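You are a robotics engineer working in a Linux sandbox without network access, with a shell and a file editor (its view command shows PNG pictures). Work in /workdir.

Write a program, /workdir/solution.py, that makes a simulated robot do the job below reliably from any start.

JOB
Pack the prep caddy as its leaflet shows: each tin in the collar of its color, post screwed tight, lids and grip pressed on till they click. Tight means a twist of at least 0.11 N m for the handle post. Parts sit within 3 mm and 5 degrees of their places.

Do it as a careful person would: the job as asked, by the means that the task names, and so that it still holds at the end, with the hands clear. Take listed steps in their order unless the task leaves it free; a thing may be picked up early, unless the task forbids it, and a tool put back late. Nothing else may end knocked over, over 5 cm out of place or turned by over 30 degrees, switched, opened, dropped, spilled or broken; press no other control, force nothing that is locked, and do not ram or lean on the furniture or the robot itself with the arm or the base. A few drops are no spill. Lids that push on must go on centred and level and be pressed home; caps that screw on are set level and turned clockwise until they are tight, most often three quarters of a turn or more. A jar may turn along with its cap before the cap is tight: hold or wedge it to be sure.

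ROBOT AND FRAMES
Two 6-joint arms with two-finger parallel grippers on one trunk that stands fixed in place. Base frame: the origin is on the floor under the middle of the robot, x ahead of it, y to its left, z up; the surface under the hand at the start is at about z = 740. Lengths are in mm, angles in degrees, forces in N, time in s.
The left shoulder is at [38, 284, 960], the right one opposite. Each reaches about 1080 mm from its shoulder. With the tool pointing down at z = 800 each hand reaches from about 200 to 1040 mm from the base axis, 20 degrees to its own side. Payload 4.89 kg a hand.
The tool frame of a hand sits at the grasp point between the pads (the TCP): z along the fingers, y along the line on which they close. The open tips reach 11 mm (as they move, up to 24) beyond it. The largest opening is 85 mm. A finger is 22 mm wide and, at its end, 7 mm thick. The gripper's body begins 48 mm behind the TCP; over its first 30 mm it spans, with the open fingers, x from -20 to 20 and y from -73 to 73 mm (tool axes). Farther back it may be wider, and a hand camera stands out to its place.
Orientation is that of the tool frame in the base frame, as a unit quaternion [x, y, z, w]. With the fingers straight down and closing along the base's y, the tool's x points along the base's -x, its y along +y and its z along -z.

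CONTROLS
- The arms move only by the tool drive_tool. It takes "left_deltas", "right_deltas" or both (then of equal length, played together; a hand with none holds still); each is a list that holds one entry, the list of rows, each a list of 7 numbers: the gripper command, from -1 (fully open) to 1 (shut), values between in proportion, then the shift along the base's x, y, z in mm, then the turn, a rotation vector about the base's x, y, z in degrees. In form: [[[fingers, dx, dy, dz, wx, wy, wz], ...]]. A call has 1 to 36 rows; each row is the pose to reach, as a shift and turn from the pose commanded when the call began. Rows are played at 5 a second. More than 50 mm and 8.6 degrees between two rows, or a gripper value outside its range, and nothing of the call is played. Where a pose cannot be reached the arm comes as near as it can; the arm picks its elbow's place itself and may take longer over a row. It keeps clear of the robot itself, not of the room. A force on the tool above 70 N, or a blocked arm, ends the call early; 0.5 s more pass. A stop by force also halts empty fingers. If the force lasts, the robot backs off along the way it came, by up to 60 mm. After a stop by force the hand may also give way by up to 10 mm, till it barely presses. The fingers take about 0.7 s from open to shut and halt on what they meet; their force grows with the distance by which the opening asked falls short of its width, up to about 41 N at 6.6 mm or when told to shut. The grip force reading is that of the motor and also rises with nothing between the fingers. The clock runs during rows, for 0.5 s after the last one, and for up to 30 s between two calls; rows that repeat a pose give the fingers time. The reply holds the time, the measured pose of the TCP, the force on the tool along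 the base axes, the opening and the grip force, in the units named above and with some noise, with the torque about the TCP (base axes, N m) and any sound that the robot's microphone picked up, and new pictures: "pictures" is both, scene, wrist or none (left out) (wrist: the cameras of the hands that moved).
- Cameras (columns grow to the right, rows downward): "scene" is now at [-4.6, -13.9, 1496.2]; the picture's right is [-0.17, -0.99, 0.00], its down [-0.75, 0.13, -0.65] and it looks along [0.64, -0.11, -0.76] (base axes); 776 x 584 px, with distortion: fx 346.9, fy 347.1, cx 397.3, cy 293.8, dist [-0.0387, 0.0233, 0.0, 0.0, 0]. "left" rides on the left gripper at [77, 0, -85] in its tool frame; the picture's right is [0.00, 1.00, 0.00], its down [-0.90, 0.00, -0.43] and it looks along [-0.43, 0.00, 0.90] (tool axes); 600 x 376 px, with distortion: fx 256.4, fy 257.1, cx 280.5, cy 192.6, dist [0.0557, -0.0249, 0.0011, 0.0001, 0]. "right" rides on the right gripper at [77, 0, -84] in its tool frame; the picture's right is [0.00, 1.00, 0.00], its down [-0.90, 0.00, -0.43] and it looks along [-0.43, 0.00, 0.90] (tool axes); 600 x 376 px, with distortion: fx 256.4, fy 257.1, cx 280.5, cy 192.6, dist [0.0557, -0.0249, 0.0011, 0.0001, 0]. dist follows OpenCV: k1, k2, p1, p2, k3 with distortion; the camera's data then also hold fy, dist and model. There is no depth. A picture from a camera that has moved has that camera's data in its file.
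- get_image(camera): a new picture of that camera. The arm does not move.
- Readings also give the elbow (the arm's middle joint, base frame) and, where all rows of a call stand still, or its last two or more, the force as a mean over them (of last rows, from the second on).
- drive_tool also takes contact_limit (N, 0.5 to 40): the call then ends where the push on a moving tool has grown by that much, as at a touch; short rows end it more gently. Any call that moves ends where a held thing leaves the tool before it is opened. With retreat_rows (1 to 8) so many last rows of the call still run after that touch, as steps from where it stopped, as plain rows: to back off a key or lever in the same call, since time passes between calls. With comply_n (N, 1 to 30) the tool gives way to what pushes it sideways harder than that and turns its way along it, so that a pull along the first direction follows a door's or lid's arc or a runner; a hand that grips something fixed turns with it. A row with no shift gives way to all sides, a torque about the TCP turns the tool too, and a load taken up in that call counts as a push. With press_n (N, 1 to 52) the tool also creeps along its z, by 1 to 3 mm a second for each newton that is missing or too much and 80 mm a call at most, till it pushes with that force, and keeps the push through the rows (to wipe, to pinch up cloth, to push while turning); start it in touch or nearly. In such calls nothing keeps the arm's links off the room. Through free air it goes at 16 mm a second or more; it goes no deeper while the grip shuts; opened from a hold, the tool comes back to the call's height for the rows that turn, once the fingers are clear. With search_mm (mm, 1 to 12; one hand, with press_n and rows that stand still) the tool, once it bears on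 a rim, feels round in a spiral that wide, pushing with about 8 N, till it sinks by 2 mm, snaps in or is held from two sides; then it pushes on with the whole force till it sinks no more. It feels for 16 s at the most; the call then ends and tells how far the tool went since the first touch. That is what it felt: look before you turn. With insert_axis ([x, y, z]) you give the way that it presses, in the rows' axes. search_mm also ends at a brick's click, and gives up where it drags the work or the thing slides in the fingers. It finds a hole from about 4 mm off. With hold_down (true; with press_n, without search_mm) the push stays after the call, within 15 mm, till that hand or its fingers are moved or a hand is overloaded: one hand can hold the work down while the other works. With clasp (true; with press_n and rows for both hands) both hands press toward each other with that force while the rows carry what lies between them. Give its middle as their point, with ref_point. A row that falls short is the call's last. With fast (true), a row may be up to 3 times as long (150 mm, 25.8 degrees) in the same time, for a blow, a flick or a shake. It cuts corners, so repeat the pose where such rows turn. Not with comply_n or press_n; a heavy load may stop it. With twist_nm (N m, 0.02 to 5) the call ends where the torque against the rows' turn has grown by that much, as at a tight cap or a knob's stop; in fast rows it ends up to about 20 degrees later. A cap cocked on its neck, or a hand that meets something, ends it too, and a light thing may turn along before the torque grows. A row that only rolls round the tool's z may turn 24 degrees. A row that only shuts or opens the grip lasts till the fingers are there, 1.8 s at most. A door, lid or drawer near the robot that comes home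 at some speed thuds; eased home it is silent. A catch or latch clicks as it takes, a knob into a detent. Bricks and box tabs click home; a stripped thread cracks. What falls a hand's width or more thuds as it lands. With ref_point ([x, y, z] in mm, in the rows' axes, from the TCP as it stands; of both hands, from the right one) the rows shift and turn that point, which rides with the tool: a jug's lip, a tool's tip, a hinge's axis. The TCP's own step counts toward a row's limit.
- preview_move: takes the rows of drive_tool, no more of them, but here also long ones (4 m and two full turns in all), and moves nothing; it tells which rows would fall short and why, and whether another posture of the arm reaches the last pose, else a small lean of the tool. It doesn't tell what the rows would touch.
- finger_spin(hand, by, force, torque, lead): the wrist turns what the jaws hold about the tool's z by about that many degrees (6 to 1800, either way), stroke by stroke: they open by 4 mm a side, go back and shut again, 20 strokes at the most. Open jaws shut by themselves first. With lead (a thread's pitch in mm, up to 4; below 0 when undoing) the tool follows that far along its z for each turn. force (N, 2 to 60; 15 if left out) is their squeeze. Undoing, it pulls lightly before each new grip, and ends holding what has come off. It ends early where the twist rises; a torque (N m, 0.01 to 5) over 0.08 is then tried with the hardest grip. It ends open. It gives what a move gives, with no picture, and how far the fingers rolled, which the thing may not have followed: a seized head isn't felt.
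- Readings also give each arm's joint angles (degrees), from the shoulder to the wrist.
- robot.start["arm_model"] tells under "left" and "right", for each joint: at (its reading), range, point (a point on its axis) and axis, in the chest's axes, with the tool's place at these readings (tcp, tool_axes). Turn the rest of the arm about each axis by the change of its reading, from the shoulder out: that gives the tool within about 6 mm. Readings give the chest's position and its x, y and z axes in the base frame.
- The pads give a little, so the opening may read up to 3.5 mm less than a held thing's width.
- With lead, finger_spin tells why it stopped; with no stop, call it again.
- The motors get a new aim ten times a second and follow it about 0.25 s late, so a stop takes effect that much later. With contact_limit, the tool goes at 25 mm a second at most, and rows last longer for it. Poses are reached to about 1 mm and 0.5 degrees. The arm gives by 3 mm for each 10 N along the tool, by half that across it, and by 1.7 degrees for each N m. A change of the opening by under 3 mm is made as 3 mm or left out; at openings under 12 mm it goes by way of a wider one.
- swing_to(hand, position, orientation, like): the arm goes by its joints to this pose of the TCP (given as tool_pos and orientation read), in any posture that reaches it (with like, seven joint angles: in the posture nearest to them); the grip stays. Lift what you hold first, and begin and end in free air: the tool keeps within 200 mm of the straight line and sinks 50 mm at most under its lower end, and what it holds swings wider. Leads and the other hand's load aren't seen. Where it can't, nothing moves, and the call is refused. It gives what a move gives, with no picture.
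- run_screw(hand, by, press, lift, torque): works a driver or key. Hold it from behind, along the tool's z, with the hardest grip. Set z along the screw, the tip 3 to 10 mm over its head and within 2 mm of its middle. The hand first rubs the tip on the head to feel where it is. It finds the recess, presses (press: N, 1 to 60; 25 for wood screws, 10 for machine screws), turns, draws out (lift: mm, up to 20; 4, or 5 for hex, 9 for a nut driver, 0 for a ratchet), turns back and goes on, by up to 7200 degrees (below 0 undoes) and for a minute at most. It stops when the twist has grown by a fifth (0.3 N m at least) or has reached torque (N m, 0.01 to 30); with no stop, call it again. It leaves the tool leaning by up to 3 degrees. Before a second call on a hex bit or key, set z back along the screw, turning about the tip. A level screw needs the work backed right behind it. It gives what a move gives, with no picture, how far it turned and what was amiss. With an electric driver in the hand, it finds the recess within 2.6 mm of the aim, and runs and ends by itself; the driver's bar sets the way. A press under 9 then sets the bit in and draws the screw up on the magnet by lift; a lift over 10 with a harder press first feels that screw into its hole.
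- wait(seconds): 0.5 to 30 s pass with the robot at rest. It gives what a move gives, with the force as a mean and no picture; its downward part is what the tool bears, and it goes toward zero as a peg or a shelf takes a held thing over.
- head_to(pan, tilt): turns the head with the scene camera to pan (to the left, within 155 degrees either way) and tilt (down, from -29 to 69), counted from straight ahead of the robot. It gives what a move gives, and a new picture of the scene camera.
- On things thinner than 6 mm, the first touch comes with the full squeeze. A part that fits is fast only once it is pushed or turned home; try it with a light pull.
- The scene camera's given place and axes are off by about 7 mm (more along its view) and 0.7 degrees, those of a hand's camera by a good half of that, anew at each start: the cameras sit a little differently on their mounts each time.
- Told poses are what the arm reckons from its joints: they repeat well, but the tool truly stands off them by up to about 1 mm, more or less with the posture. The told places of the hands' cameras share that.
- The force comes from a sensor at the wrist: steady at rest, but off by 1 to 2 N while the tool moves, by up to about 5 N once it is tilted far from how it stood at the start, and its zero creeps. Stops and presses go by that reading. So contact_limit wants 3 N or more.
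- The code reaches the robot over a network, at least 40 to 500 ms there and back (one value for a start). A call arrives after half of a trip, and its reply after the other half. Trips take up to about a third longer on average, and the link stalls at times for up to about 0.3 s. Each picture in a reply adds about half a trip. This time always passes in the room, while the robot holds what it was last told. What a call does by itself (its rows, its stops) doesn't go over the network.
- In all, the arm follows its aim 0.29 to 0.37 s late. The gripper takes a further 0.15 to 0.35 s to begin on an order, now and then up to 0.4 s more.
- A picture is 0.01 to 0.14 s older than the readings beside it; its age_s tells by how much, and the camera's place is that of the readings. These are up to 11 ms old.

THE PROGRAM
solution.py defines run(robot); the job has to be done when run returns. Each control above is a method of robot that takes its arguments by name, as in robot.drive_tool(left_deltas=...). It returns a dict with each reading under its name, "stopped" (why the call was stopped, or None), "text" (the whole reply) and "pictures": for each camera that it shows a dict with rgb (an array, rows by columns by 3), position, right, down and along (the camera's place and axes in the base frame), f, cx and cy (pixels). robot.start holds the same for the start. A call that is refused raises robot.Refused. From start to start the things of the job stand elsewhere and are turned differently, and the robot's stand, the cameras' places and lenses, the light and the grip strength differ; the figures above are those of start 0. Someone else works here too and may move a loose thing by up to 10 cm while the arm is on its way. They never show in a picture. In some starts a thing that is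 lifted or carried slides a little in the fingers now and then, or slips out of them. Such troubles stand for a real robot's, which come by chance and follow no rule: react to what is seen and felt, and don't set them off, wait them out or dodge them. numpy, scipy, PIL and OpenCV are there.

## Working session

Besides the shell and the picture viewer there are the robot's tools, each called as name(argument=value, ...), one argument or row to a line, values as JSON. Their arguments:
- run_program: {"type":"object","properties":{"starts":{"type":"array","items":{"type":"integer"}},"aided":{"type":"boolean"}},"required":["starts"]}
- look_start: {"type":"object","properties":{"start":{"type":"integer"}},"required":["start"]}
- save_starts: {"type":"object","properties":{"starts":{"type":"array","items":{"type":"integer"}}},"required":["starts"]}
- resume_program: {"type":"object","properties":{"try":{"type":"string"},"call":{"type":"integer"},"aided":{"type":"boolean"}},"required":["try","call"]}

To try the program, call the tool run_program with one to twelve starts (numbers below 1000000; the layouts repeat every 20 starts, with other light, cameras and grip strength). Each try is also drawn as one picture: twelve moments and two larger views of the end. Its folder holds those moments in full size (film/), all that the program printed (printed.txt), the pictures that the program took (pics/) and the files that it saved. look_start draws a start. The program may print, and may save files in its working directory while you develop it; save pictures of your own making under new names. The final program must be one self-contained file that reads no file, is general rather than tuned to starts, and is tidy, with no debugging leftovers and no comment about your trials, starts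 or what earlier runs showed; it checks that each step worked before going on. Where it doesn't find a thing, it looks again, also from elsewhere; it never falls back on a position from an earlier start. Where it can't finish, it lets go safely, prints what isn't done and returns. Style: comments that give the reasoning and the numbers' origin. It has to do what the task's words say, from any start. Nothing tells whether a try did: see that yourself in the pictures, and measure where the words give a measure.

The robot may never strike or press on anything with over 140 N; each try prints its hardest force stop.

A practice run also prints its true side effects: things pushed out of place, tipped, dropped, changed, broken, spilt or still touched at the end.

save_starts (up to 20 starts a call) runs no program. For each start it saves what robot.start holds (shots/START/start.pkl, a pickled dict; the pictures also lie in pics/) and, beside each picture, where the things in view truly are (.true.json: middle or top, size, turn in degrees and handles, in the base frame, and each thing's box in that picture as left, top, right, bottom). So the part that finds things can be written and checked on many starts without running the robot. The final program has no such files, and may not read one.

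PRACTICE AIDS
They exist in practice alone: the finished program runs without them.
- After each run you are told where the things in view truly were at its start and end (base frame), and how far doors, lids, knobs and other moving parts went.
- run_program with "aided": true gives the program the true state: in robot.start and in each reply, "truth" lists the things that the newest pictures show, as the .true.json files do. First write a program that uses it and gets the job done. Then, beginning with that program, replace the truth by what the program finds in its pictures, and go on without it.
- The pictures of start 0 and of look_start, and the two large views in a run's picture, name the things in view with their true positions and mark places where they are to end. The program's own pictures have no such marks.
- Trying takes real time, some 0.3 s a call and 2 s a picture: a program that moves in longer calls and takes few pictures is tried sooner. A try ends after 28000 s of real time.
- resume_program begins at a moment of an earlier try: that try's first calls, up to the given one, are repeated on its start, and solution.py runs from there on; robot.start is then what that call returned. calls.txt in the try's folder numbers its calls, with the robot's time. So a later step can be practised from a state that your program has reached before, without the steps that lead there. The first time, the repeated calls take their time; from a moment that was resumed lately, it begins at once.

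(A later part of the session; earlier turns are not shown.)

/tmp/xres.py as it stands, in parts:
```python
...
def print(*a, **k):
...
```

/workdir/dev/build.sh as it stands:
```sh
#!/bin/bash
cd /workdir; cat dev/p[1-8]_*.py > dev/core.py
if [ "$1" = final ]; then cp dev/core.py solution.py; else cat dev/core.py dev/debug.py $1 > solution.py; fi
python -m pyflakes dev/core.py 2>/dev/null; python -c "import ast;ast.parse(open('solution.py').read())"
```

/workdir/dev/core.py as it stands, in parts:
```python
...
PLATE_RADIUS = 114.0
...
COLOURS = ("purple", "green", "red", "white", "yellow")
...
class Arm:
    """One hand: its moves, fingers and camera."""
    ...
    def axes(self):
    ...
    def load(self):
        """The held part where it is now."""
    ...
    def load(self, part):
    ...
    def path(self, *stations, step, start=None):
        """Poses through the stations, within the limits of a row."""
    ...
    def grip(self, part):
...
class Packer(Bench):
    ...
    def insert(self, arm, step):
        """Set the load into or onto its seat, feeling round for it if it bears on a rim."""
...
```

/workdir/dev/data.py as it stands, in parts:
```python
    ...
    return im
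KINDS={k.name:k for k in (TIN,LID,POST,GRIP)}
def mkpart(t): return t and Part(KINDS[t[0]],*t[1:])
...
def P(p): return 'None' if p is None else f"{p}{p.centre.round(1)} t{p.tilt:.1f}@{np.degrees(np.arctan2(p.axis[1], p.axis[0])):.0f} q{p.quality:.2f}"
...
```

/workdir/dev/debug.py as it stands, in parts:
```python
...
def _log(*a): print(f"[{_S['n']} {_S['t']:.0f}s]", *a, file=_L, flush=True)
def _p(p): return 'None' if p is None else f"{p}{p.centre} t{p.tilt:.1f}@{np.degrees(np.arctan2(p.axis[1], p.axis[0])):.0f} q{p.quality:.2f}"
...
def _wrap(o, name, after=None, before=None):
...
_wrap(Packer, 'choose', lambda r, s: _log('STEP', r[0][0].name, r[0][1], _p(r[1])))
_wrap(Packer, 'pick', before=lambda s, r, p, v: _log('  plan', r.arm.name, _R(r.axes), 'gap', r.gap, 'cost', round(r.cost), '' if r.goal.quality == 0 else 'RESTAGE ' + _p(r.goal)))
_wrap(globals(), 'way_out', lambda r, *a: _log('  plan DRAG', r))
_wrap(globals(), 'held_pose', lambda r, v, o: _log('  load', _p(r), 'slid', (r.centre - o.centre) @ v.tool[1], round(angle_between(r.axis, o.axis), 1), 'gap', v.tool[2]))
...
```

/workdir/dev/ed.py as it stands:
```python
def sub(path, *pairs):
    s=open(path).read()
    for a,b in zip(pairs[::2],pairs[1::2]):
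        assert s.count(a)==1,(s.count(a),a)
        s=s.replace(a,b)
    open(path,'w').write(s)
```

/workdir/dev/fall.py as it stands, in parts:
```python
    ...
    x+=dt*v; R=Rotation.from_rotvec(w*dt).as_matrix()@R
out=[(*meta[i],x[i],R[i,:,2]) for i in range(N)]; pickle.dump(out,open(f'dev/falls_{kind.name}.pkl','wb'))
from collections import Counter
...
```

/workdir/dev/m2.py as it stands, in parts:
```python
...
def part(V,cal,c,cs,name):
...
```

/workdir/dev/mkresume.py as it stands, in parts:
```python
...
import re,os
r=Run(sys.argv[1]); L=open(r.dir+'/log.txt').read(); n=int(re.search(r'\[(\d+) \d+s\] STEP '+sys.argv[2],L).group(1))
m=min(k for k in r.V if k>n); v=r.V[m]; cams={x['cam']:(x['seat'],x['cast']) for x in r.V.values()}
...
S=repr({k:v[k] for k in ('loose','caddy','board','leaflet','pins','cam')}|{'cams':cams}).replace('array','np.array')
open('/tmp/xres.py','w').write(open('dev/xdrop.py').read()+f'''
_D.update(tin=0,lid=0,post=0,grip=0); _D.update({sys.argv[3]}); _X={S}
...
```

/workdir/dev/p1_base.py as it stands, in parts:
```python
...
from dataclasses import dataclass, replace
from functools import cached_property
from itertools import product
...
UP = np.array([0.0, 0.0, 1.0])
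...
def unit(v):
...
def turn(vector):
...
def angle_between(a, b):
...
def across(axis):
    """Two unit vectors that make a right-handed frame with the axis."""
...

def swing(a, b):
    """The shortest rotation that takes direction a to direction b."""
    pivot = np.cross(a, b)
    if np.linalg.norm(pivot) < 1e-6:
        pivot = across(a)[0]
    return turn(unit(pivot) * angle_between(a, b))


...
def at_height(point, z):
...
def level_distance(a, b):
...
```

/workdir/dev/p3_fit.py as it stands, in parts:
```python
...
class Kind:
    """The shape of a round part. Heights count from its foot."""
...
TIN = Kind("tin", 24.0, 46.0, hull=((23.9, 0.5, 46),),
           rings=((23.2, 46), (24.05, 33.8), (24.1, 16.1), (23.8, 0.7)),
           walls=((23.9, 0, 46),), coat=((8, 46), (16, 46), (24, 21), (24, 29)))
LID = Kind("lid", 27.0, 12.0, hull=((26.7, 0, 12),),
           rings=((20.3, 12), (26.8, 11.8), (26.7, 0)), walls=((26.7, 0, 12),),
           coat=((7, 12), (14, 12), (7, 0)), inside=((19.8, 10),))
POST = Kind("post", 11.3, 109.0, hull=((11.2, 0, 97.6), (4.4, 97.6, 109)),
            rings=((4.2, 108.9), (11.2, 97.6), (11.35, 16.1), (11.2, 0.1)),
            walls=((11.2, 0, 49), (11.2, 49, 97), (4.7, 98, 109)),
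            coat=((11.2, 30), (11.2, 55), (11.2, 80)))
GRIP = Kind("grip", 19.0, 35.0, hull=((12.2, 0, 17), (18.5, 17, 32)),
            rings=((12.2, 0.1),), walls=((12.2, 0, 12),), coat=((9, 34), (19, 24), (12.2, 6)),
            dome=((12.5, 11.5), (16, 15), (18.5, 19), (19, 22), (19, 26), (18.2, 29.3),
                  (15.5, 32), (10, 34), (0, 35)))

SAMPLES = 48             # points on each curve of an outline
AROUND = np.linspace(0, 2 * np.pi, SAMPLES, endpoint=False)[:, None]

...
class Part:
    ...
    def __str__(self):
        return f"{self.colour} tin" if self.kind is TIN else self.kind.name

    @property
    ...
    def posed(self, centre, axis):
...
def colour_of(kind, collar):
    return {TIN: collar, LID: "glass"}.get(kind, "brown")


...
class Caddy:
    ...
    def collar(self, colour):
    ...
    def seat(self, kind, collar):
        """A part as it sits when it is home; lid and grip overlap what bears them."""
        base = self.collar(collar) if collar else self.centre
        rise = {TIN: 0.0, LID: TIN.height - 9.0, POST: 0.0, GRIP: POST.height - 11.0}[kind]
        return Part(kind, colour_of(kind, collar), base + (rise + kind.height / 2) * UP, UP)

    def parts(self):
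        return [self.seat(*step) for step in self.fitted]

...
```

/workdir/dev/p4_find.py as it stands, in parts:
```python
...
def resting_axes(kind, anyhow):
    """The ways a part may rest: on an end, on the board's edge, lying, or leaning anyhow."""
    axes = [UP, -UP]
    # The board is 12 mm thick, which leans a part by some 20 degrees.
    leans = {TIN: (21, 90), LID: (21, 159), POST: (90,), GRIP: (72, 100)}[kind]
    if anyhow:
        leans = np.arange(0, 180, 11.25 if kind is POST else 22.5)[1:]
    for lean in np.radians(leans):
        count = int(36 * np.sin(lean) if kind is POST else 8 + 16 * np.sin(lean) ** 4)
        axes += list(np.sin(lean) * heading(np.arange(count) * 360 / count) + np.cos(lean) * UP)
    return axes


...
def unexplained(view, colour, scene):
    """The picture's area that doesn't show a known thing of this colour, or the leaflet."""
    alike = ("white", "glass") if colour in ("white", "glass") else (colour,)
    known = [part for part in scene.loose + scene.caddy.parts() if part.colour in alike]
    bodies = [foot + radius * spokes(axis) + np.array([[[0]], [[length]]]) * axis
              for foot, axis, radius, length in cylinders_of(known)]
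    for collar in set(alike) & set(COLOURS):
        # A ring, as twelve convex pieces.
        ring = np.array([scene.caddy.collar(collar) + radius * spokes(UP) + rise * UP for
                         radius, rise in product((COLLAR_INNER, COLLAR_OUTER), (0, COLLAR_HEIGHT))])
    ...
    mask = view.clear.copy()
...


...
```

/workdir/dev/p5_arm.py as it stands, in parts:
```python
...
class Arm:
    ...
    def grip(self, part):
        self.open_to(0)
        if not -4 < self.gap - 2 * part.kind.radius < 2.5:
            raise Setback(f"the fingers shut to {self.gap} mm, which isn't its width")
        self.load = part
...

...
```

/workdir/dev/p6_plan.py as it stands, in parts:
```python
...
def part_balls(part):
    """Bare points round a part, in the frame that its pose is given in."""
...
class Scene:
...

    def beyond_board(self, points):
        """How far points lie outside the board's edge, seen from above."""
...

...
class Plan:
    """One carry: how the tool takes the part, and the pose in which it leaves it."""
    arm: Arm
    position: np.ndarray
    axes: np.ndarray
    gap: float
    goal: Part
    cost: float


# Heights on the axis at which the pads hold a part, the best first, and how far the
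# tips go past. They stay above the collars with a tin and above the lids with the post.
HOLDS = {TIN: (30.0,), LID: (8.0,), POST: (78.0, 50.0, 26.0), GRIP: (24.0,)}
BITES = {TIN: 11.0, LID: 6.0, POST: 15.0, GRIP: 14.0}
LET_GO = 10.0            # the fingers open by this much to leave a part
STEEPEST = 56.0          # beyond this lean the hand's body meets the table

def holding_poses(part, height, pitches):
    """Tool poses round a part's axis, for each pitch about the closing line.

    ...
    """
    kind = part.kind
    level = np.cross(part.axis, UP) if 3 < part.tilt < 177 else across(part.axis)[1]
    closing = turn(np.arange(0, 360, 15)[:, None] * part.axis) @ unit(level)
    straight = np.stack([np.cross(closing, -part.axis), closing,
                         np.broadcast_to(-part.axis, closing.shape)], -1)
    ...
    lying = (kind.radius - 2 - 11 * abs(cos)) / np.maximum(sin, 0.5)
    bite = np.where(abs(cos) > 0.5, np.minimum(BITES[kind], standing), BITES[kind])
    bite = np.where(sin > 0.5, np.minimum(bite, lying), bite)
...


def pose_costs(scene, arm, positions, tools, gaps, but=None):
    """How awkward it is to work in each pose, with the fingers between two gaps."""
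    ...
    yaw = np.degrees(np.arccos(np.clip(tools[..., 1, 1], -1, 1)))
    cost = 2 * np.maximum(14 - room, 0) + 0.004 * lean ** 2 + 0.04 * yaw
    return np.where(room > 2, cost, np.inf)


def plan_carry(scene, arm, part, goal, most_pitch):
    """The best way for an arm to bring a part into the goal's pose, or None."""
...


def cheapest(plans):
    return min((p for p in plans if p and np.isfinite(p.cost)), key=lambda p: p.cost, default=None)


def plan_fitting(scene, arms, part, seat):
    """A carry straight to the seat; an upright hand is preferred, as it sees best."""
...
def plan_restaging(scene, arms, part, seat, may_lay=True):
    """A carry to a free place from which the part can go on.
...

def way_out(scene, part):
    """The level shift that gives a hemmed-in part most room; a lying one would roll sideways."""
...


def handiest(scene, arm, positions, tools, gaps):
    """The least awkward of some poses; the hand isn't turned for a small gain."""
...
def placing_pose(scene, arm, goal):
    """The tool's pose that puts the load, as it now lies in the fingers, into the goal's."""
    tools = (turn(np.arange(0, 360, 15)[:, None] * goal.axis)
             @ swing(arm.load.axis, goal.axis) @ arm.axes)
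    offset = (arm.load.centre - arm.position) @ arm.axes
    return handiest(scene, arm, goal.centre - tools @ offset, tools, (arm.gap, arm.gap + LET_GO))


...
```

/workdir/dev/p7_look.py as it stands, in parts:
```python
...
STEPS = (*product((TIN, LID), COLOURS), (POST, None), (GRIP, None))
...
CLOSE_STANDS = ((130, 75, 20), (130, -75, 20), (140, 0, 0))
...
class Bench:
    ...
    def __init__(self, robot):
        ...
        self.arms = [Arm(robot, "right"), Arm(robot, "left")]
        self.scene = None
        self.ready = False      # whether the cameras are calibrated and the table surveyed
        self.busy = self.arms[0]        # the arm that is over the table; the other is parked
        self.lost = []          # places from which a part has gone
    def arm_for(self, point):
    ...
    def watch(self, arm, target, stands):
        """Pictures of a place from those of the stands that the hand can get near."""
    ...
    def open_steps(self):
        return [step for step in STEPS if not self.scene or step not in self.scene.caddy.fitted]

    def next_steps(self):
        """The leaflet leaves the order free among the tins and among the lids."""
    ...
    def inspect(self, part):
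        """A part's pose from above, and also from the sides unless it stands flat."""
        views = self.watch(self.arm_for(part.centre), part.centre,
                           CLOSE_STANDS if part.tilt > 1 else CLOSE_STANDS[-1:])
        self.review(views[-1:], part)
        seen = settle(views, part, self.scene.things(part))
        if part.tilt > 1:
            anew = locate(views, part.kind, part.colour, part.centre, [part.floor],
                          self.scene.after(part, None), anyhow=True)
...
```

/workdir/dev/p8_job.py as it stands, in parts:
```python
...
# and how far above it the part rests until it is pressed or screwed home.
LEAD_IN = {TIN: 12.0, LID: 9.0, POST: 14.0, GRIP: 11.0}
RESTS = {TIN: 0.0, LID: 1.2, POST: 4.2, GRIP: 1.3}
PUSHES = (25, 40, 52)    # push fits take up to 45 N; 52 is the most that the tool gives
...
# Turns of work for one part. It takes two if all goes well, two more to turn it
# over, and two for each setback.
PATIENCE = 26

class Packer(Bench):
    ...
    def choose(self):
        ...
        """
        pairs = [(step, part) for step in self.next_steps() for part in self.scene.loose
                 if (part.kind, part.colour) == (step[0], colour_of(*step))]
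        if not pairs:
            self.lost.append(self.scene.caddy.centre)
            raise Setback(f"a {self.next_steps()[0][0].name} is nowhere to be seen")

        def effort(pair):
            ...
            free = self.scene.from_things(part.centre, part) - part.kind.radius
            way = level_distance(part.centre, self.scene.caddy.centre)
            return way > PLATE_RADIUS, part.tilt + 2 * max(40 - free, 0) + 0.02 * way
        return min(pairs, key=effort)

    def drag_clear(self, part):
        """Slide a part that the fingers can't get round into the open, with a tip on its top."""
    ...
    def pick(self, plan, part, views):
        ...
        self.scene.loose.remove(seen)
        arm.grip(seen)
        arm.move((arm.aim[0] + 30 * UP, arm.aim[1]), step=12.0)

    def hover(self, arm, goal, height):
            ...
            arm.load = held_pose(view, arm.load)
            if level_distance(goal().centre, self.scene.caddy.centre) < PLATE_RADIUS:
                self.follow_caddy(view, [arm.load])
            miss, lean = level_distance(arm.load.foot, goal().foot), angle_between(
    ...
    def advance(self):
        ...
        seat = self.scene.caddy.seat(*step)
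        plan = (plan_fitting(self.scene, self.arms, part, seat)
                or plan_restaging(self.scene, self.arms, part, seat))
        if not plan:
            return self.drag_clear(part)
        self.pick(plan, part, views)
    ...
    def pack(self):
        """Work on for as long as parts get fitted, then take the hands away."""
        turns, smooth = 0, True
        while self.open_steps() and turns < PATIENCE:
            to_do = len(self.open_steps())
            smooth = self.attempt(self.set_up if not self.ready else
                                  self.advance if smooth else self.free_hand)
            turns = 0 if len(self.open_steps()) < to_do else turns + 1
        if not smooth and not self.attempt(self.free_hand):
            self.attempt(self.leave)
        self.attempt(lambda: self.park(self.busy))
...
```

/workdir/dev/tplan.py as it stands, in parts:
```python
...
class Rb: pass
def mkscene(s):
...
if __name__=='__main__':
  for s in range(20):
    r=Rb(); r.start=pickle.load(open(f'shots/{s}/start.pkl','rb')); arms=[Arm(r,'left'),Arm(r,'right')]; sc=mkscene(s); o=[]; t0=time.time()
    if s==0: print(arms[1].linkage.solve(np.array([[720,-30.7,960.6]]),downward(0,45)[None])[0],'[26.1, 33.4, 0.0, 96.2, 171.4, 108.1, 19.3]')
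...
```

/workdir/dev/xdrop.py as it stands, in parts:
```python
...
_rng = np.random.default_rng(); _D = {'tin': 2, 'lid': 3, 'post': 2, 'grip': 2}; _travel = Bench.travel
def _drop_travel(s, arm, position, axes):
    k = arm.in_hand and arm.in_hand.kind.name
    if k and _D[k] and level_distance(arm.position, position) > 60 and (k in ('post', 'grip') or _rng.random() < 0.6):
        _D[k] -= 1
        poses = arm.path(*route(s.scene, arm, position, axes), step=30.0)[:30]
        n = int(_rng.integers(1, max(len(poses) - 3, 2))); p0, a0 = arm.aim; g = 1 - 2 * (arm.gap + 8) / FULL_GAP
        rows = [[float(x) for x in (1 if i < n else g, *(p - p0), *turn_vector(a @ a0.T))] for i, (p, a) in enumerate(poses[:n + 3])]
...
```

```bash
cd /workdir && python - <<'E'
import sys; sys.path.insert(0,'dev')
from ed import sub
s=open('dev/p6_plan.py').read()
a=s.index('def plan_carry'); b=s.index('def cheapest')
s=s[:a]+'''@lru_cache(maxsize=64)
def takings(scene, arm, part, hold):
    """The best way to take a part at each pitch that is possible, as yet without a goal."""
    pitches = np.arange(-180, 180, 7.5)
    positions, tools = holding_poses(part, hold, pitches)
    x, _, z = np.moveaxis((part_balls(part)[:, :3] - positions[:, :1]) @ tools[:, 0], -1, 0)
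    # The hand's body begins 48 mm behind the TCP, and a long part has to pass beside it.
    fits = ~((z < -42) & (abs(x) < 0.55 * -z)).any(1)
    width = 2 * part.kind.radius
    gaps = width + np.array([22, 12, 7])
    costs = np.stack([pose_costs(scene, arm, positions, tools, (width, gap), part)
                      for gap in gaps], -1) + (0, 6, 16)
    plans = []
    for i in np.flatnonzero(fits & np.isfinite(costs.min((1, 2)))):
        yaw, gap = np.unravel_index(costs[i].argmin(), costs[i].shape)
        plans.append(Plan(arm, positions[i, yaw], tools[i, yaw], gaps[gap],
                          costs[i].min() + 0.3 * min(abs(pitches[i]), 30)))
    return plans


def leaving_poses(part, position, axes, goal):
    """Tool poses, all round the goal's axis, that put a part that is held so in its place."""
    tools = turn(np.arange(0, 360, 15)[:, None] * goal.axis) @ swing(part.axis, goal.axis) @ axes
    if 3 < goal.tilt < 177:
        # The first one gets a level closing line, which keeps both tips off the table.
        tools = swing(tools[0, :, 1], unit(np.cross(goal.axis, UP)), goal.axis) @ tools
    return goal.centre - tools @ ((part.centre - position) @ axes), tools


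def plan_carry(scene, arm, part, goal, most_pitch):
    """The best way for an arm to bring a part into the goal's pose, or None."""
    width = 2 * part.kind.radius
    for hold in HOLDS[part.kind]:
        plans = [plan for plan in takings(scene, arm, part, hold)
                 if angle_between(plan.axes[:, 2], -part.axis) < most_pitch + 1]
        if plans:
            poses = zip(*(leaving_poses(part, plan.position, plan.axes, goal) for plan in plans))
            costs = pose_costs(scene, arm, *map(np.array, poses), (width, width + LET_GO), part)
            best = cheapest(replace(plan, goal=goal, cost=plan.cost + cost)
                            for plan, cost in zip(plans, costs.min(1)))
            if best:
                return best
    return None


'''+s[b:]
open('dev/p6_plan.py','w').write(s)
sub('dev/p6_plan.py','''    goal: Part
    cost: float
''','''    cost: float
    goal: Part = None
''','''# Heights on the axis at which the pads hold a part, the best first, and how far the
# tips go past. They stay above the collars with a tin and above the lids with the post.
HOLDS = {TIN: (30.0,), LID: (8.0,), POST: (78.0, 50.0, 26.0), GRIP: (24.0,)}
BITES = {TIN: 11.0, LID: 6.0, POST: 15.0, GRIP: 14.0}
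''','''# Holds: the height on a part's axis at which the pads take it, and how far the tips go
# past that. The first keeps them above the collars with a tin and above the lids with the
# post; the others are for a fallen part with little room round it.
HOLDS = {TIN: ((30, 11), (38, 5), (23, 5), (8, 5)), LID: ((8, 6),), SHUT_TIN: ((43, 9),),
         POST: tuple((h, bite) for bite in (15, 5) for h in (78, 90, 60, 42, 26, 8)),
         GRIP: ((24, 14), (24, 6))}
''','''def holding_poses(part, height, pitches):''','''def holding_poses(part, hold, pitches):''',
'''    kind = part.kind
    level =''','''    kind, (height, bite) = part.kind, hold
    level =''',
'''np.minimum(BITES[kind], standing), BITES[kind])''','''np.minimum(bite, standing), bite)''',
'''    tools = (turn(np.arange(0, 360, 15)[:, None] * goal.axis)
             @ swing(arm.load.axis, goal.axis) @ arm.axes)
    offset = (arm.load.centre - arm.position) @ arm.axes
    return handiest(scene, arm, goal.centre - tools @ offset, tools, (arm.gap, arm.gap + LET_GO))
''','''    return handiest(scene, arm, *leaving_poses(arm.load, arm.position, arm.axes, goal),
                    (arm.gap, arm.gap + LET_GO))
''')
sub('dev/p1_base.py','import cached_property','import cached_property, lru_cache',
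'''def swing(a, b):
    """The shortest rotation that takes direction a to direction b."""
    pivot = np.cross(a, b)
    if np.linalg.norm(pivot) < 1e-6:
        pivot = across(a)[0]
''','''def swing(a, b, if_opposite=None):
    """The shortest rotation that takes direction a to direction b."""
    pivot = np.cross(a, b)
    if np.linalg.norm(pivot) < 1e-6:
        pivot = across(a)[0] if if_opposite is None else if_opposite
''')
sub('dev/p3_fit.py','''
SAMPLES = 48''','''# A tin with its lid on, for when one has to come out of the caddy again.
SHUT_TIN = Kind("shut tin", 27.0, 49.0, hull=((23.9, 0.5, 37), (26.7, 37, 49)),
                rings=((20.3, 49), (26.8, 48.8), (26.7, 37), *TIN.rings[1:]),
                walls=((23.9, 0, 37), (26.7, 37, 49)), coat=TIN.coat[2:])

SAMPLES = 48''')
E
dev/build.sh; cat > dev/tfallplan.py <<'E'
from tplan import *
kind=KINDS[sys.argv[1]]; F=pickle.load(open(f'dev/falls_{kind.name}.pkl','rb')); from collections import Counter; C=Counter(); rng=np.random.default_rng(0); T0=time.time()
for fitted,col,x,a in [f for f in F if np.hypot(*f[2][:2])<150][:int(sys.argv[2])]:
    s=int(rng.integers(20)); r=Rb(); r.start=pickle.load(open(f'shots/{s}/start.pkl','rb')); arms=[Arm(r,'right'),Arm(r,'left')]; sc=mkscene(s)
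    fitted=tuple((KINDS[k],c) for k,c in fitted)
    for job in (*fitted,(kind,col)):
        seat=sc.caddy.seat(*job); part=[p for p in sc.loose if (p.kind,p.colour)==(seat.kind,seat.colour)][0]; sc.loose.remove(part)
    sc.caddy.fitted=fitted; q=part.posed(x+at_height(sc.caddy.centre,0),a); sc.loose.append(q)
    res=''
    for k in range(3):
        H=next((h for h in HOLDS[kind] if any(takings(sc,arm,q,h) for arm in arms)),None)
        if H and len(sys.argv)>3:
            pl=plan_fitting(sc,arms,q,seat) if k==0 else None; pl=pl or plan_restaging(sc,arms,q,seat)
            H=pl and (H,'fit' if pl.goal is seat else round(pl.goal.tilt))
        if H: break
        tins=[c for kk,c in sc.caddy.fitted if kk is TIN]
        if not tins: break
        c=min(tins,key=lambda c:level_distance(sc.caddy.collar(c),q.centre)); sc=copy(sc); sc.caddy=replace(sc.caddy,fitted=tuple(f for f in sc.caddy.fitted if f[1]!=c))
    C[k,H]+=1
    if k>1 or not H: print(s,k,H,x.round(),P(q),len(fitted))
print(kind.name,sorted(C.items(),key=str),round(time.time()-T0))
E
export OMP_NUM_THREADS=1; (python dev/tfallplan.py post 45 & (python dev/tfallplan.py lid 80; python dev/tfallplan.py grip 50; python dev/tfallplan.py tin 50); wait)
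```

```text
10 2 None [ 34. -91. 774.] lid[656.8 -35.6 773.7] t0.6@-69 q0.00 7
5 2 (8, 6) [  8.  15. 780.] lid[631.   19.6 779.6] t165.9@36 q0.00 8
0 2 None [ -8.  -3. 774.] lid[615.5 -47.7 773.8] t180.0@75 q0.00 6
18 2 None [-77. -56. 774.] lid[ 695.6 -100.8  773.8] t179.7@40 q0.00 6
11 2 (8, 6) [  3.  25. 794.] lid[625.9 -20.3 794.4] t90.0@-56 q0.00 6
18 2 None [  0.  -8. 774.] lid[773.5 -53.2 773.8] t180.0@-90 q0.00 9
13 2 (8, 6) [-74. -35. 794.] lid[548.9 -30.  794.4] t90.0@-117 q0.00 7
0 2 None [-12.   8. 774.] lid[610.8 -36.8 773.8] t180.0@178 q0.00 8
0 2 None [ 30. -92. 774.] lid[ 652.8 -137.4  773.8] t179.6@105 q0.00 9
9 2 (8, 6) [ 80.   9. 793.] lid[703.2 -35.7 793.4] t63.6@-48 q0.00 7
12 2 None [  8.   1. 774.] lid[731.1   5.6 773.8] t180.0@63 q0.00 8
19 2 (8, 6) [ 42. -94. 774.] lid[ 765.2 -139.1  773.8] t0.7@-59 q0.00 6
16 2 (8, 6) [ 32. -75. 793.] lid[805.3 -20.2 793. ] t60.1@-131 q0.00 7
19 2 None [  8.  -1. 774.] lid[730.9 -46.2 773.8] t180.0@114 q0.00 7
11 2 None [-76. -56. 774.] lid[ 546.9 -101.1  773.8] t0.4@-144 q0.00 6
14 2 None [-12. -12. 780.] lid[760.9 -56.8 779.5] t14.1@81 q0.00 5
8 2 (8, 6) [  3.  17. 780.] lid[675.9  22.1 779.7] t14.2@-68 q0.00 7
17 2 None [  4.  -7. 774.] lid[676.7  47.9 773.8] t0.0@-120 q0.00 9
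1 2 None [ -8.   1. 774.] lid[715.    5.6 773.8] t180.0@45 q0.00 6
lid [((0, (8, 6)), 55), ((1, (8, 6)), 6), ((2, (8, 6)), 7), ((2, None), 12)] 55
12 2 None [-16. -19. 784.] grip[707.2 -14.2 784.1] t72.6@164 q0.00 11
10 2 None [-24. -20. 805.] grip[599.2  34.9 805.1] t95.6@92 q0.00 11
5 2 None [  9. -23. 784.] grip[632.3 -18.  783.9] t71.9@-135 q0.00 11
6 2 (24, 14) [  9. -27. 808.] grip[681.9 -72.3 808.2] t90.2@-58 q0.00 11
0 2 None [-20. -18. 787.] grip[602.8 -62.9 787.5] t145.9@-86 q0.00 11
3 2 None [-24. -20. 818.] grip[599.2 -64.7 818.1] t73.7@108 q0.00 11
16 2 None [  7. -30. 784.] grip[779.9  24.6 784.2] t72.7@122 q0.00 11
12 2 (24, 14) [-23. -17. 810.] grip[699.7 -11.9 809.9] t90.7@-159 q0.00 11
18 2 None [  8. -30. 805.] grip[780.6 -75.3 805.4] t95.1@51 q0.00 11
12 2 None [ 12. -30. 784.] grip[735.2 -24.5 784.3] t72.8@96 q0.00 11
19 2 None [-27. -21. 786.] grip[696.  -66.4 785.9] t85.0@29 q0.00 11
12 2 None [  8. -28. 788.] grip[730.9 -22.5 788. ] t39.1@-152 q0.00 11
18 2 None [  2. -26. 784.] grip[775.3 -70.9 784.2] t72.6@-12 q0.00 11
5 2 None [  8. -26. 784.] grip[631.1 -20.8 784.1] t71.5@-132 q0.00 11
16 2 None [  8. -26. 784.] grip[780.8  29.  784. ] t72.8@5 q0.00 11
13 2 None [-24. -20. 801.] grip[598.8 -15.  800.7] t95.8@91 q0.00 11
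0 2 (24, 6) [-26. -15. 785.] grip[597.  -60.1 785.3] t0.1@-72 q0.00 11
7 2 (24, 6) [-27. -18. 785.] grip[595.6 -12.9 785.3] t0.1@-27 q0.00 11
17 2 None [ 11. -27. 787.] grip[683.7  27.7 786.9] t152.3@-151 q0.00 11
11 2 None [-22. -17. 787.] grip[601.2 -61.7 786.7] t154.6@167 q0.00 11
0 2 None [ 12. -22. 784.] grip[634.9 -66.7 784. ] t72.2@-128 q0.00 11
14 2 None [-26. -17. 784.] grip[746.9 -61.8 784.1] t72.8@42 q0.00 11
16 2 None [  8. -29. 814.] grip[781.   25.5 814.3] t82.0@36 q0.00 11
3 2 None [ 11. -28. 787.] grip[633.6 -73.2 787.4] t48.8@-170 q0.00 11
17 2 (24, 14) [  0. -29. 817.] grip[673.4  25.9 817. ] t25.1@-5 q0.00 11
0 2 None [  8. -25. 785.] grip[631.2 -69.7 785.2] t65.7@-142 q0.00 11
10 2 None [  9. -27. 817.] grip[631.5  28.2 816.7] t69.2@-159 q0.00 11
1 2 None [  7. -30. 807.] grip[730.4 -25.3 807.1] t93.7@51 q0.00 11
5 2 None [ 12. -29. 816.] grip[634.7 -23.9 816.2] t67.9@171 q0.00 11
9 2 None [  9. -26. 784.] grip[632.2 -70.9 784.3] t72.7@-146 q0.00 11
8 2 None [  8. -25. 784.] grip[681.2 -20.  783.9] t72.1@2 q0.00 11
0 2 (24, 14) [-16. -24. 818.] grip[606.9 -69.1 818.3] t15.2@156 q0.00 11
0 2 None [ 12. -29. 787.] grip[635.2 -73.5 786.7] t151.5@157 q0.00 11
2 2 None [ 13. -21. 784.] grip[ 785.7 -116.4  783.9] t71.9@-126 q0.00 11
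0 2 None [ 12. -36. 785.] grip[634.6 -81.  785.1] t78.7@106 q0.00 11
10 2 None [ 12. -29. 788.] grip[635.   25.6 788.2] t134.3@119 q0.00 11
12 2 None [  9. -26. 784.] grip[732.  -20.9 784.2] t72.7@-144 q0.00 11
5 2 None [-27. -17. 784.] grip[595.8 -12.1 784.1] t72.6@49 q0.00 11
12 2 None [-24. -20. 813.] grip[699.1 -14.8 812.9] t86.5@100 q0.00 11
grip [((0, (24, 14)), 9), ((1, (24, 6)), 2), ((2, (24, 14)), 4), ((2, (24, 6)), 2), ((2, None), 33)] 97
6 2 None [ -2.  23. 782.] post[671.  -22.4 781.9] t86.2@54 q0.00 10
0 2 None [-23.   6. 782.] post[600.5 -39.4 782.4] t85.8@126 q0.00 10
10 2 None [-13.   7. 781.] post[610.4  62.5 780.7] t92.7@54 q0.00 10
5 2 (90, 5) [ 15.  28. 784.] post[638.4  33.  784.2] t84.4@89 q0.00 10
11 2 None [ 15.  14. 781.] post[637.6 -31.2 781.2] t87.5@90 q0.00 10
14 2 None [ -4.  19. 780.] post[769.  -25.8 779.7] t89.1@54 q0.00 10
17 2 None [ 15.  12. 779.] post[687.5  67.  779.1] t89.9@90 q0.00 10
10 2 None [ -8.  18. 781.] post[615.1  72.7 780.8] t87.9@162 q0.00 10
2 2 None [ -4.  20. 781.] post[769.5 -74.8 781.3] t87.3@54 q0.00 10
post [((0, (26, 15)), 2), ((0, (42, 15)), 3), ((0, (60, 15)), 2), ((0, (78, 15)), 14), ((0, (78, 5)), 2), ((0, (8, 15)), 1), ((0, (90, 15)), 1), ((0, (90, 5)), 6), ((1, (8, 15)), 4), ((1, (90, 15)), 1), ((2, (90, 5)), 1), ((2, None), 8)] 159
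12 2 None [141.  33. 776.] red tin[863.7  37.9 775.7] t90.0@-71 q0.00 2
tin [((0, (23, 5)), 1), ((0, (30, 11)), 43), ((0, (38, 5)), 1), ((0, (8, 5)), 2), ((1, (30, 11)), 2), ((2, None), 1)] 26
```

```bash
cd /workdir; for f in runs/0{05,06,07,08,09,10,11,12,13,14}*/log.txt; do grep -B3 "left the tool" $f | grep -E "left the tool|seen" | sed -E "s/ +/ /g; s/\(.*hand\).*//; s/F \[[^]]*\]//; s/ d \[.*//; s/ t[0-9.]+@.*//" | cut -c1-90 | tr '\n' ' ' | sed -E "s/(row [0-9]+)/\1\n/g" | sed "s|^|$(basename $(dirname $f)) |" | grep row; done | head -30
```

```text
006_start40 [91 188s] seen purple tin[541.9 222.6 775. ] [96 200s] l {} [491.8, 102.5, 852.8]  gap 35.1 stopped in row 10
007_start40 [105 218s] seen red tin[623.1 194.8 775. ] [109 228s] l {} [623.1, 194.6, 823.2]  gap 36.4 stopped in row 5
007_start40   [138 284s] seen green tin[648.6 116.4 775. ] [143 295s] l {} [647.9, 114.1, 883.6]  gap 28.1 stopped in row 6
009_start40 [90 188s] seen purple tin[541.8 222.8 775. ] [95 200s] l {} [481.3, 76.4, 853.5]  gap 13.3 stopped in row 12
010_start41 [309 623s] seen post[ 807.8 -155.5 806.5] [314 635s] r {} [807.9, -155.5, 928.4]  gap 0.0 stopped in row 4
010_start47 [126 289s] seen purple tin[437.1 265.7 764. ] [131 303s] l {} [420.8, 255.9, 811.6]  gap 0.0 stopped in row 13
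010_start47   [163 383s] seen purple tin[419.8 242.5 763. ] [168 396s] l {} [503.2, 96.5, 853.5]  gap 34.7 stopped in row 13
010_start47   [204 491s] seen purple tin[420.3 142.7 764. ] [209 505s] l {} [420.4, 135.1, 801.9]  gap 33.9 stopped in row 11
010_start50 [202 420s] seen lid[ 573. -225.2 758. ] [207 430s] r {} [575.1, -220.3, 866.0]  gap 12.5 heard: thud | stopped in row 7
011_start40 [60 156s] seen lid[ 468.2 -232.6 753. ] [63 162s] seen lid[ 468. -232.6 753. ] [68 176s] r {} [447.0, -208.5, 849.8]  gap 21.3 stopped in row 19
012_start40 [223 482s] seen lid[ 670.9 -364.1 758. ] [228 492s] r {} [647.7, -275.0, 868.3]  gap 0.0 stopped in row 11
012_start40   [286 616s] seen lid[ 468.3 -232.6 753.3] [291 627s] r {} [594.0, -141.5, 874.6]  gap 0.0 stopped in row 14
014_start54 [248 539s] seen lid[ 908.9 -406.5 753.2] [253 550s] r {} [832.0, -291.9, 876.0]  gap 5.5 heard: thud | stopped in row 13
014_start56 [125 310s] seen red tin[612.5 366. 768.4] [130 323s] l {} [632.5, 324.1, 890.4]  gap 17.5 heard: thud | stopped in row 10
014_start56   [280 675s] seen lid[ 971.9 -382.8 746. ] [285 688s] r {} [799.8, -138.3, 868.6]  gap 15.2 stopped in row 20
014_start56   [323 770s] seen post[ 857.8 -105.2 806.5] [328 785s] r {} [784.0, 35.0, 931.8]  gap 0.0 stopped in row 13
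014_start59 [57 152s] seen yellow tin[652.1 125.4 775. ] [62 166s] l {} [702.2, 17.1, 855.5]  gap 0.0 stopped in row 11
```

```bash
cd /workdir && python - <<'E'
import sys; sys.path.insert(0,'dev')
from ed import sub
sub('dev/p3_fit.py','''        return f"{self.colour} tin" if self.kind is TIN else self.kind.name
''','''        return f"{self.colour} tin" if self.colour in COLOURS else self.kind.name
''','''{TIN: collar, LID: "glass"}.get(kind, "brown")''','''"glass" if kind is LID else collar or "brown"''',
'''        rise = {TIN: 0.0, LID: TIN.height - 9.0, POST: 0.0, GRIP: POST.height - 11.0}[kind]
''','''        rise = {LID: TIN.height - 9.0, GRIP: POST.height - 11.0}.get(kind, 0.0)
''')
sub('dev/p4_find.py','''    leans = {TIN: (21, 90), LID: (21, 159), POST: (90,), GRIP: (72, 100)}[kind]
''','''    leans = {LID: (21, 159), POST: (90,), GRIP: (72, 100)}.get(kind, (21, 90))
''','''    known = [part for part in scene.loose + scene.caddy.parts() if part.colour in alike]
''','''    known = [part for part in scene.loose + scene.caddy.parts()
             if part.colour in alike or part.kind is SHUT_TIN]
''')
sub('dev/p6_plan.py','''    def beyond_board(self, points):''','''    def unpacked(self, collar):
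        """The scene with a collar's tin, shut or open, as the last of the loose parts."""
        steps = [step for step in self.caddy.fitted if step[1] == collar]
        scene = copy(self)
        scene.caddy = replace(self.caddy, fitted=tuple(
            step for step in self.caddy.fitted if step not in steps))
        scene.loose = [*self.loose,
                       self.caddy.seat(TIN if steps[-1][0] is TIN else SHUT_TIN, collar)]
        return scene

    def beyond_board(self, points):''',
'''    arm: Arm
    position: np.ndarray
''','''    arm: Arm
    part: Part
    position: np.ndarray
''','''Plan(arm, positions[i, yaw]''','''Plan(arm, part, positions[i, yaw]''',
'''    closing = turn(np.arange(0, 360, 15)[:, None] * part.axis) @ unit(level)
''','''    closing = turn(np.arange(0, 360, 7.5)[:, None] * part.axis) @ unit(level)
''','''    cost = 2 * np.maximum(14 - room, 0) + 0.004 * lean ** 2 + 0.04 * yaw
    return np.where(room > 2, cost, np.inf)
''','''    # Pictures place things to 1 mm, so less room than 3 mm is a last resort.
    cost = np.interp(room, (0.5, 3, 14), (70, 22, 0)) + 0.004 * lean ** 2 + 0.04 * yaw
    return np.where(room > 0.5, cost, np.inf)
''','''    gaps = width + np.array([22, 12, 7])
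''','''    gaps = width + np.array([22, 12, 7, 4])
''','''(0, 6, 16)''','''(0, 6, 16, 45)''',
'''def way_out(scene, part):''','''def plan_moving(scene, arms, part, seat, its_turn):
    """A carry to the seat or, failing that, to a better place."""
    plan = its_turn and plan_fitting(scene, arms, part, seat)
    plan = plan or plan_restaging(scene, arms, part, seat)
    if not plan and part.kind is GRIP:
        # It is 35 to 42 mm wide in every direction, so the pads can lift it like a ball.
        ball = part.posed(part.centre, UP)
        plan = plan_restaging(scene.after(part, ball), arms, ball, seat, may_lay=False)
    return plan


def plan_making_way(scene, arms, part):
    """The scene and the carry for taking out the nearest tin that hems a fallen part in."""
    points = part_balls(part)[:, :2]
    distances = {collar: np.linalg.norm(points - scene.caddy.collar(collar)[:2], axis=1).min()
                 for _, collar in scene.caddy.fitted if collar}
    for collar in sorted(distances, key=distances.get):
        after = scene.unpacked(collar)
        tin = after.loose[-1]
        # The knuckles stand out by 35 mm from what the fingers hold.
        plan = (distances[collar] < LID.radius + 35
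                and plan_restaging(after, arms, tin, tin.posed(tin.centre, UP), may_lay=False))
        if plan:
            return after, plan
    return scene, None


def way_out(scene, part):''')
sub('dev/p5_arm.py','''        if not -4 < self.gap - 2 * part.kind.radius < 2.5:
''','''        if abs(self.gap - 2 * part.kind.radius) > 4.5:
''')
sub('dev/p7_look.py','''        self.scene = None
''','''        self.scene = None
        self.steps = list(STEPS)
''','''        return [step for step in STEPS if not self.scene or step not in self.scene.caddy.fitted]
''','''        done = self.scene.caddy.fitted if self.scene else ()
        return [step for step in self.steps if step not in done]
''','''        """A part's pose from above, and also from the sides unless it stands flat."""
        views = self.watch(self.arm_for(part.centre), part.centre,
                           CLOSE_STANDS if part.tilt > 1 else CLOSE_STANDS[-1:])
''','''        """A part's pose from above, and from the sides too if it may not be standing flat."""
        # From above, the grip looks much the same however it lies.
        unsure = part.tilt > 1 or part.kind is GRIP
        views = self.watch(self.arm_for(part.centre), part.centre,
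                           CLOSE_STANDS if unsure else CLOSE_STANDS[-1:])
''','''        if part.tilt > 1:
            anew''','''        if unsure:
            anew''')
sub('dev/p8_job.py','''LEAD_IN = {TIN: 12.0, LID''','''LEAD_IN = {TIN: 12.0, SHUT_TIN: 12.0, LID''','''RESTS = {TIN: 0.0, LID''','''RESTS = {TIN: 0.0, SHUT_TIN: 0.0, LID''',
'''# over, and two for each setback.
PATIENCE = 26''','''# over, two for each setback, and three for each tin that has to make way for it.
PATIENCE = 40''',
'''        pairs = [(step, part) for step in self.next_steps() for part in self.scene.loose
                 if (part.kind, part.colour) == (step[0], colour_of(*step))]
''','''        ways = {part: level_distance(part.centre, self.scene.caddy.centre)
                for part in self.scene.loose}
        pairs = [(step, part) for step, part in product(self.open_steps(), ways)
                 if (part.kind, part.colour) == (step[0], colour_of(*step))
                 and (step in self.next_steps() or part is self.trapped)]
''')
E
grep -n "self.trapped" dev/*.py
```

```text
dev/p8_job.py:28:                 and (step in self.next_steps() or part is self.trapped)]
```

```bash
cd /workdir && python - <<'E'
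import sys; sys.path.insert(0,'dev')
from ed import sub
sub('dev/p8_job.py','''        ways = {part: level_distance(part.centre, self.scene.caddy.centre)
                for part in self.scene.loose}
        pairs = [(step, part) for step, part in product(self.open_steps(), ways)
                 if (part.kind, part.colour) == (step[0], colour_of(*step))
                 and (step in self.next_steps() or part is self.trapped)]
''','''        caddy = self.scene.caddy
        pairs = [(step, part) for step, part in product(self.open_steps(), self.scene.loose)
                 if (part.kind, part.colour) == (step[0], colour_of(*step))
                 and (step in self.next_steps() or caddy.lies_under(part))]
''','''            self.lost.append(self.scene.caddy.centre)
''','''            self.lost.append(caddy.centre)
''','''            way = level_distance(part.centre, self.scene.caddy.centre)
            return way > PLATE_RADIUS, part.tilt''','''            way = level_distance(part.centre, caddy.centre)
            return not caddy.lies_under(part), part.tilt''',
'''        arm.grip(seen)
''','''        arm.grip(seen.posed(seen.centre, plan.part.axis))
''','''            if level_distance(goal().centre, self.scene.caddy.centre) < PLATE_RADIUS:
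''','''            if self.scene.caddy.lies_under(goal()):
''','''        plan = (plan_fitting(self.scene, self.arms, part, seat)
                or plan_restaging(self.scene, self.arms, part, seat))
        if not plan:
''','''        plan = plan_moving(self.scene, self.arms, part, seat, step in self.next_steps())
        if not plan and self.scene.caddy.lies_under(part):
            plan = self.make_way(part)
            part, views = (plan.part, []) if plan else (part, views)
        if not plan:
''','''    def drag_clear(self, part):''','''    def make_way(self, part):
        """Plan to take a tin out again for a fallen part; putting it back is a step to do."""
        self.scene, plan = plan_making_way(self.scene, self.arms, part)
        if plan and plan.part.kind is SHUT_TIN:
            collar = plan.part.colour
            self.steps = [(SHUT_TIN, collar), *(step for step in self.steps if step[1] != collar)]
        return plan

    def drag_clear(self, part):''',
'''        turns, smooth = 0, True
        while self.open_steps() and turns < PATIENCE:
            to_do = len(self.open_steps())
''','''        turns, to_do, smooth = 0, len(STEPS), True
        while self.open_steps() and turns < PATIENCE:
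''','''            turns = 0 if len(self.open_steps()) < to_do else turns + 1
''','''            turns = 0 if len(self.open_steps()) < to_do else turns + 1
            to_do = min(to_do, len(self.open_steps()))
''')
sub('dev/p3_fit.py','''    def parts(self):''','''    def lies_under(self, part):
        return level_distance(part.centre, self.centre) < PLATE_RADIUS

    def parts(self):''')
sub('dev/data.py','(TIN,LID,POST,GRIP)}','(TIN,LID,POST,GRIP,SHUT_TIN)}')
E
dev/build.sh; cat > dev/tfallplan.py <<'E'
from tplan import *
kind=KINDS[sys.argv[1]]; F=pickle.load(open(f'dev/falls_{kind.name}.pkl','rb')); from collections import Counter; C=Counter(); rng=np.random.default_rng(0); T0=time.time()
for fitted,col,x,a in [f for f in F if np.hypot(*f[2][:2])<float(sys.argv[3])][:int(sys.argv[2])]:
    s=int(rng.integers(20)); r=Rb(); r.start=pickle.load(open(f'shots/{s}/start.pkl','rb')); arms=[Arm(r,'right'),Arm(r,'left')]; sc=mkscene(s)
    fitted=tuple((KINDS[k],c) for k,c in fitted)
    for job in (*fitted,(kind,col)):
        seat=sc.caddy.seat(*job); part=[p for p in sc.loose if (p.kind,p.colour)==(seat.kind,seat.colour)][0]; sc.loose.remove(part)
    sc.caddy.fitted=fitted; q=part.posed(x+at_height(sc.caddy.centre,0),a); sc.loose.append(q); t0=time.time()
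    if kind is LID and np.hypot(*x[:2])<20 and q.floor<770 and abs(a[2])>.995: continue
    for k in range(6):
        pl=plan_moving(sc,arms,q,seat,k==0 or kind is TIN)
        H=pl and ('fit' if pl.goal is seat else round(pl.goal.tilt) if pl.part is q else 'ball')
        if pl: break
        sc,w=plan_making_way(sc,arms,q)
        if not w: break
    C[k,H]+=1
    if k>2 or not pl or time.time()-t0>150: print(s,k,H,x.round(),P(q),len(fitted),round(time.time()-t0),flush=True)
print(kind.name,sorted(C.items(),key=str),round(time.time()-T0))
E
export OMP_NUM_THREADS=1; (timeout 560 python dev/tfallplan.py post 8 40 & timeout 560 python dev/tfallplan.py grip 14 50; wait)
```

```text
12 4 None [-16. -19. 784.] grip[707.2 -14.2 784.1] t72.6@164 q0.00 11 49
10 3 None [-24. -20. 805.] grip[599.2  34.9 805.1] t95.6@92 q0.00 11 37
5 4 None [-23.   6. 782.] post[600.5  10.6 782.4] t85.8@126 q0.00 10 78
5 4 None [  9. -23. 784.] grip[632.3 -18.  783.9] t71.9@-135 q0.00 11 50
6 3 None [  9. -27. 808.] grip[681.9 -72.3 808.2] t90.2@-58 q0.00 11 36
post [((0, 'fit'), 4), ((0, 90), 3), ((4, None), 1)] 179
0 4 None [-20. -18. 787.] grip[602.8 -62.9 787.5] t145.9@-86 q0.00 11 55
0 3 None [  7. -30. 784.] grip[629.9 -75.4 784.2] t72.7@122 q0.00 11 31
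3 3 None [-23. -17. 810.] grip[599.7 -61.9 809.9] t90.7@-159 q0.00 11 33
16 2 None [  8. -30. 805.] grip[780.6  24.7 805.4] t95.1@51 q0.00 11 22
12 4 None [ 12. -30. 784.] grip[735.2 -24.5 784.3] t72.8@96 q0.00 11 41
18 4 None [-27. -21. 786.] grip[746.  -66.4 785.9] t85.0@29 q0.00 11 43
10 4 None [  8. -28. 788.] grip[630.9  27.5 788. ] t39.1@-152 q0.00 11 52
12 4 None [  2. -26. 784.] grip[725.3 -20.9 784.2] t72.6@-12 q0.00 11 42
grip [((0, 'ball'), 1), ((0, 'fit'), 1), ((2, None), 1), ((3, None), 4), ((4, None), 7)] 499
```

```bash
cd /workdir && sed -i 's/        if not w: break/        if not w: break\n        sc=sc.after(w.part,w.goal)/' dev/tfallplan.py; export OMP_NUM_THREADS=1; (timeout 570 python dev/tfallplan.py post 14 40 & timeout 570 python dev/tfallplan.py grip 16 50; wait)
```

```text
post [((0, 'fit'), 7), ((0, 0), 1), ((0, 90), 5), ((2, 90), 1)] 243
grip [((0, 'ball'), 1), ((0, 'fit'), 1), ((1, 'ball'), 9), ((1, 90), 1), ((2, 'ball'), 3), ((2, 90), 1)] 263
```

```bash
cd /workdir && export OMP_NUM_THREADS=1; (timeout 570 python dev/tfallplan.py lid 50 150 & timeout 570 python dev/tfallplan.py tin 40 150; wait)
```

```text
tin [((0, 'fit'), 33), ((0, 0), 2), ((0, 90), 3), ((1, 'fit'), 1), ((1, 90), 1)] 138
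lid [((0, 'fit'), 30), ((0, 90), 10), ((1, 90), 4), ((2, 0), 1), ((2, 90), 1)] 161
```

```bash
cd /workdir; export OMP_NUM_THREADS=1; python - <<'E'
import sys; sys.path.insert(0,'dev')
from ed import sub
sub('dev/mkresume.py',"n=int(re.search(","n=int(sys.argv[2]) if sys.argv[2].isdigit() else int(re.search(")
sub('dev/debug.py',"_wrap(globals(), 'way_out'","_wrap(Packer, 'make_way', lambda r, *a: _log('  plan MAKE WAY', r and _p(r.part)))\n_wrap(globals(), 'way_out'",
"'' if r.goal.quality == 0 else 'RESTAGE ' + _p(r.goal)","'' if s.scene.caddy.lies_under(r.goal) else 'RESTAGE ' + _p(r.goal), '' if r.part is p else 'BALL'")
sub('dev/xdrop.py',"if k and _D[k] and","if k and _D.get(k) and","n = int(_rng.integers(1, max(len(poses) - 3, 2)))","n = int(_rng.integers(max(1, int(_D.get('late', 0) * (len(poses) - 4))), max(len(poses) - 3, 2)))")
sub('dev/tplan.py',"for s in range(20):","for s in range(int(sys.argv[1]),20,2):")
E
dev/build.sh; (timeout 570 python dev/tplan.py 0 & timeout 570 python dev/tplan.py 1; wait) | cut -c1-230
```

```text
[[ 26.15  33.38   0.    96.23 171.53 108.16  19.14]] [26.1, 33.4, 0.0, 96.2, 171.4, 108.1, 19.3]
0 14.8 
2 30.8 white tin(T88) via l:l18y-1 g70 c65[ 80. 300.   8.] l:l52y120 g70 c61
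4 15.2 
6 14.9 
8 14.8 
10 14.1 
12 17.8 white tin(T92) l:l54y90 g70 c61
14 17.4 
16 15.5 
18 15.3 
1 15.6 
3 15.8 
5 27.2 red tin(T88) via l:l2y-0 g70 c53[-200.  220.   -4.] l:l37y60 g70 c61
7 27.9 purple tin(T90) via l:l0y-0 g70 c53[-200.  240.   -4.] l:l37y60 g70 c59
9 28.7 white tin(T90) via l:l8y-0 g70 c58[ 40. 280.   8.] l:l52y-60 g70 c60
11 28.9 white tin(T92) via l:l2y-0 g70 c53[-200.  320.   -4.] l:l37y60 g70 c61
13 14.4 
15 14.9 
17 17.7 white tin(T90) l:l52y90 g70 c60
19 14.9 
```

```bash
cd /workdir && sed -n 326,334p runs/014_start56/calls.txt | cut -c1-100; python dev/mkresume.py 014_start56 330 '{"grip":4,"late":0.8}'
```

```text
326 779.1 s drive_tool
327 781.0 s drive_tool
328 784.6 s drive_tool
329 786.2 s drive_tool
330 788.1 s drive_tool
331 792.5 s drive_tool
332 794.7 s drive_tool
333 795.0 s get_image
334 802.0 s drive_tool
call 330
```

resume_program(
  try="014_start56",
  call=330,
  aided=true,
)

```text
start 56: the program ran to its end; ended at 1539 s after 176 calls; force stops 0; side effects: none; picture: runs/015_start56/film.png
truly, at the start (base frame, mm): tin of diced onion middle [890.0, 397.0, 775.0], turned -53.0 degrees; tin of diced poblano middle [838.0, 278.0, 775.0], turned -62.0 degrees; tin of diced chile middle [613.0, 366.0, 769.0], turned -28.0 degrees; tin of white beans middle [784.0, 405.0, 775.0], turned -67.0 degrees; tin of minced garlic middle [703.0, 225.0, 775.0], turned -90.0 degrees; window lid middle [656.0, -152.0, 758.0], turned -90.0 degrees; window lid middle [688.0, -269.0, 758.0], turned -37.0 degrees; window lid middle [761.0, -179.0, 758.0], turned -172.0 degrees; window lid middle [867.0, -187.0, 758.0], turned 31.0 degrees; window lid middle [921.0, -297.0, 754.0], turned 60.0 degrees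; handle post middle [858.0, -105.0, 806.0], turned -90.0 degrees; ball grip middle [807.0, -98.0, 769.0], turned 31.0 degrees; prep caddy middle [773.0, 55.0, 767.0], turned -90.0 degrees; bamboo prep board middle [773.0, 55.0, 752.0], turned -90.0 degrees
truly, at the end (base frame, mm): tin of diced onion middle [707.0, 55.0, 791.0], turned -53.0 degrees; tin of diced poblano middle [752.0, -8.0, 791.0], turned -60.0 degrees; tin of diced chile middle [826.0, 17.0, 791.0], turned 47.0 degrees; tin of white beans middle [827.0, 94.0, 791.0], turned -67.0 degrees; tin of minced garlic middle [752.0, 118.0, 791.0], turned -90.0 degrees; window lid middle [752.0, -8.0, 811.0], turned -88.0 degrees; window lid middle [827.0, 94.0, 811.0], turned -37.0 degrees; window lid middle [707.0, 55.0, 811.0], turned -172.0 degrees; window lid middle [826.0, 17.0, 811.0], turned 25.0 degrees; window lid middle [752.0, 118.0, 811.0], turned 44.0 degrees; handle post middle [773.0, 55.0, 823.0], turned 25.0 degrees; ball grip middle [773.0, 55.0, 884.0], turned -69.0 degrees
The caddy is packed.
```

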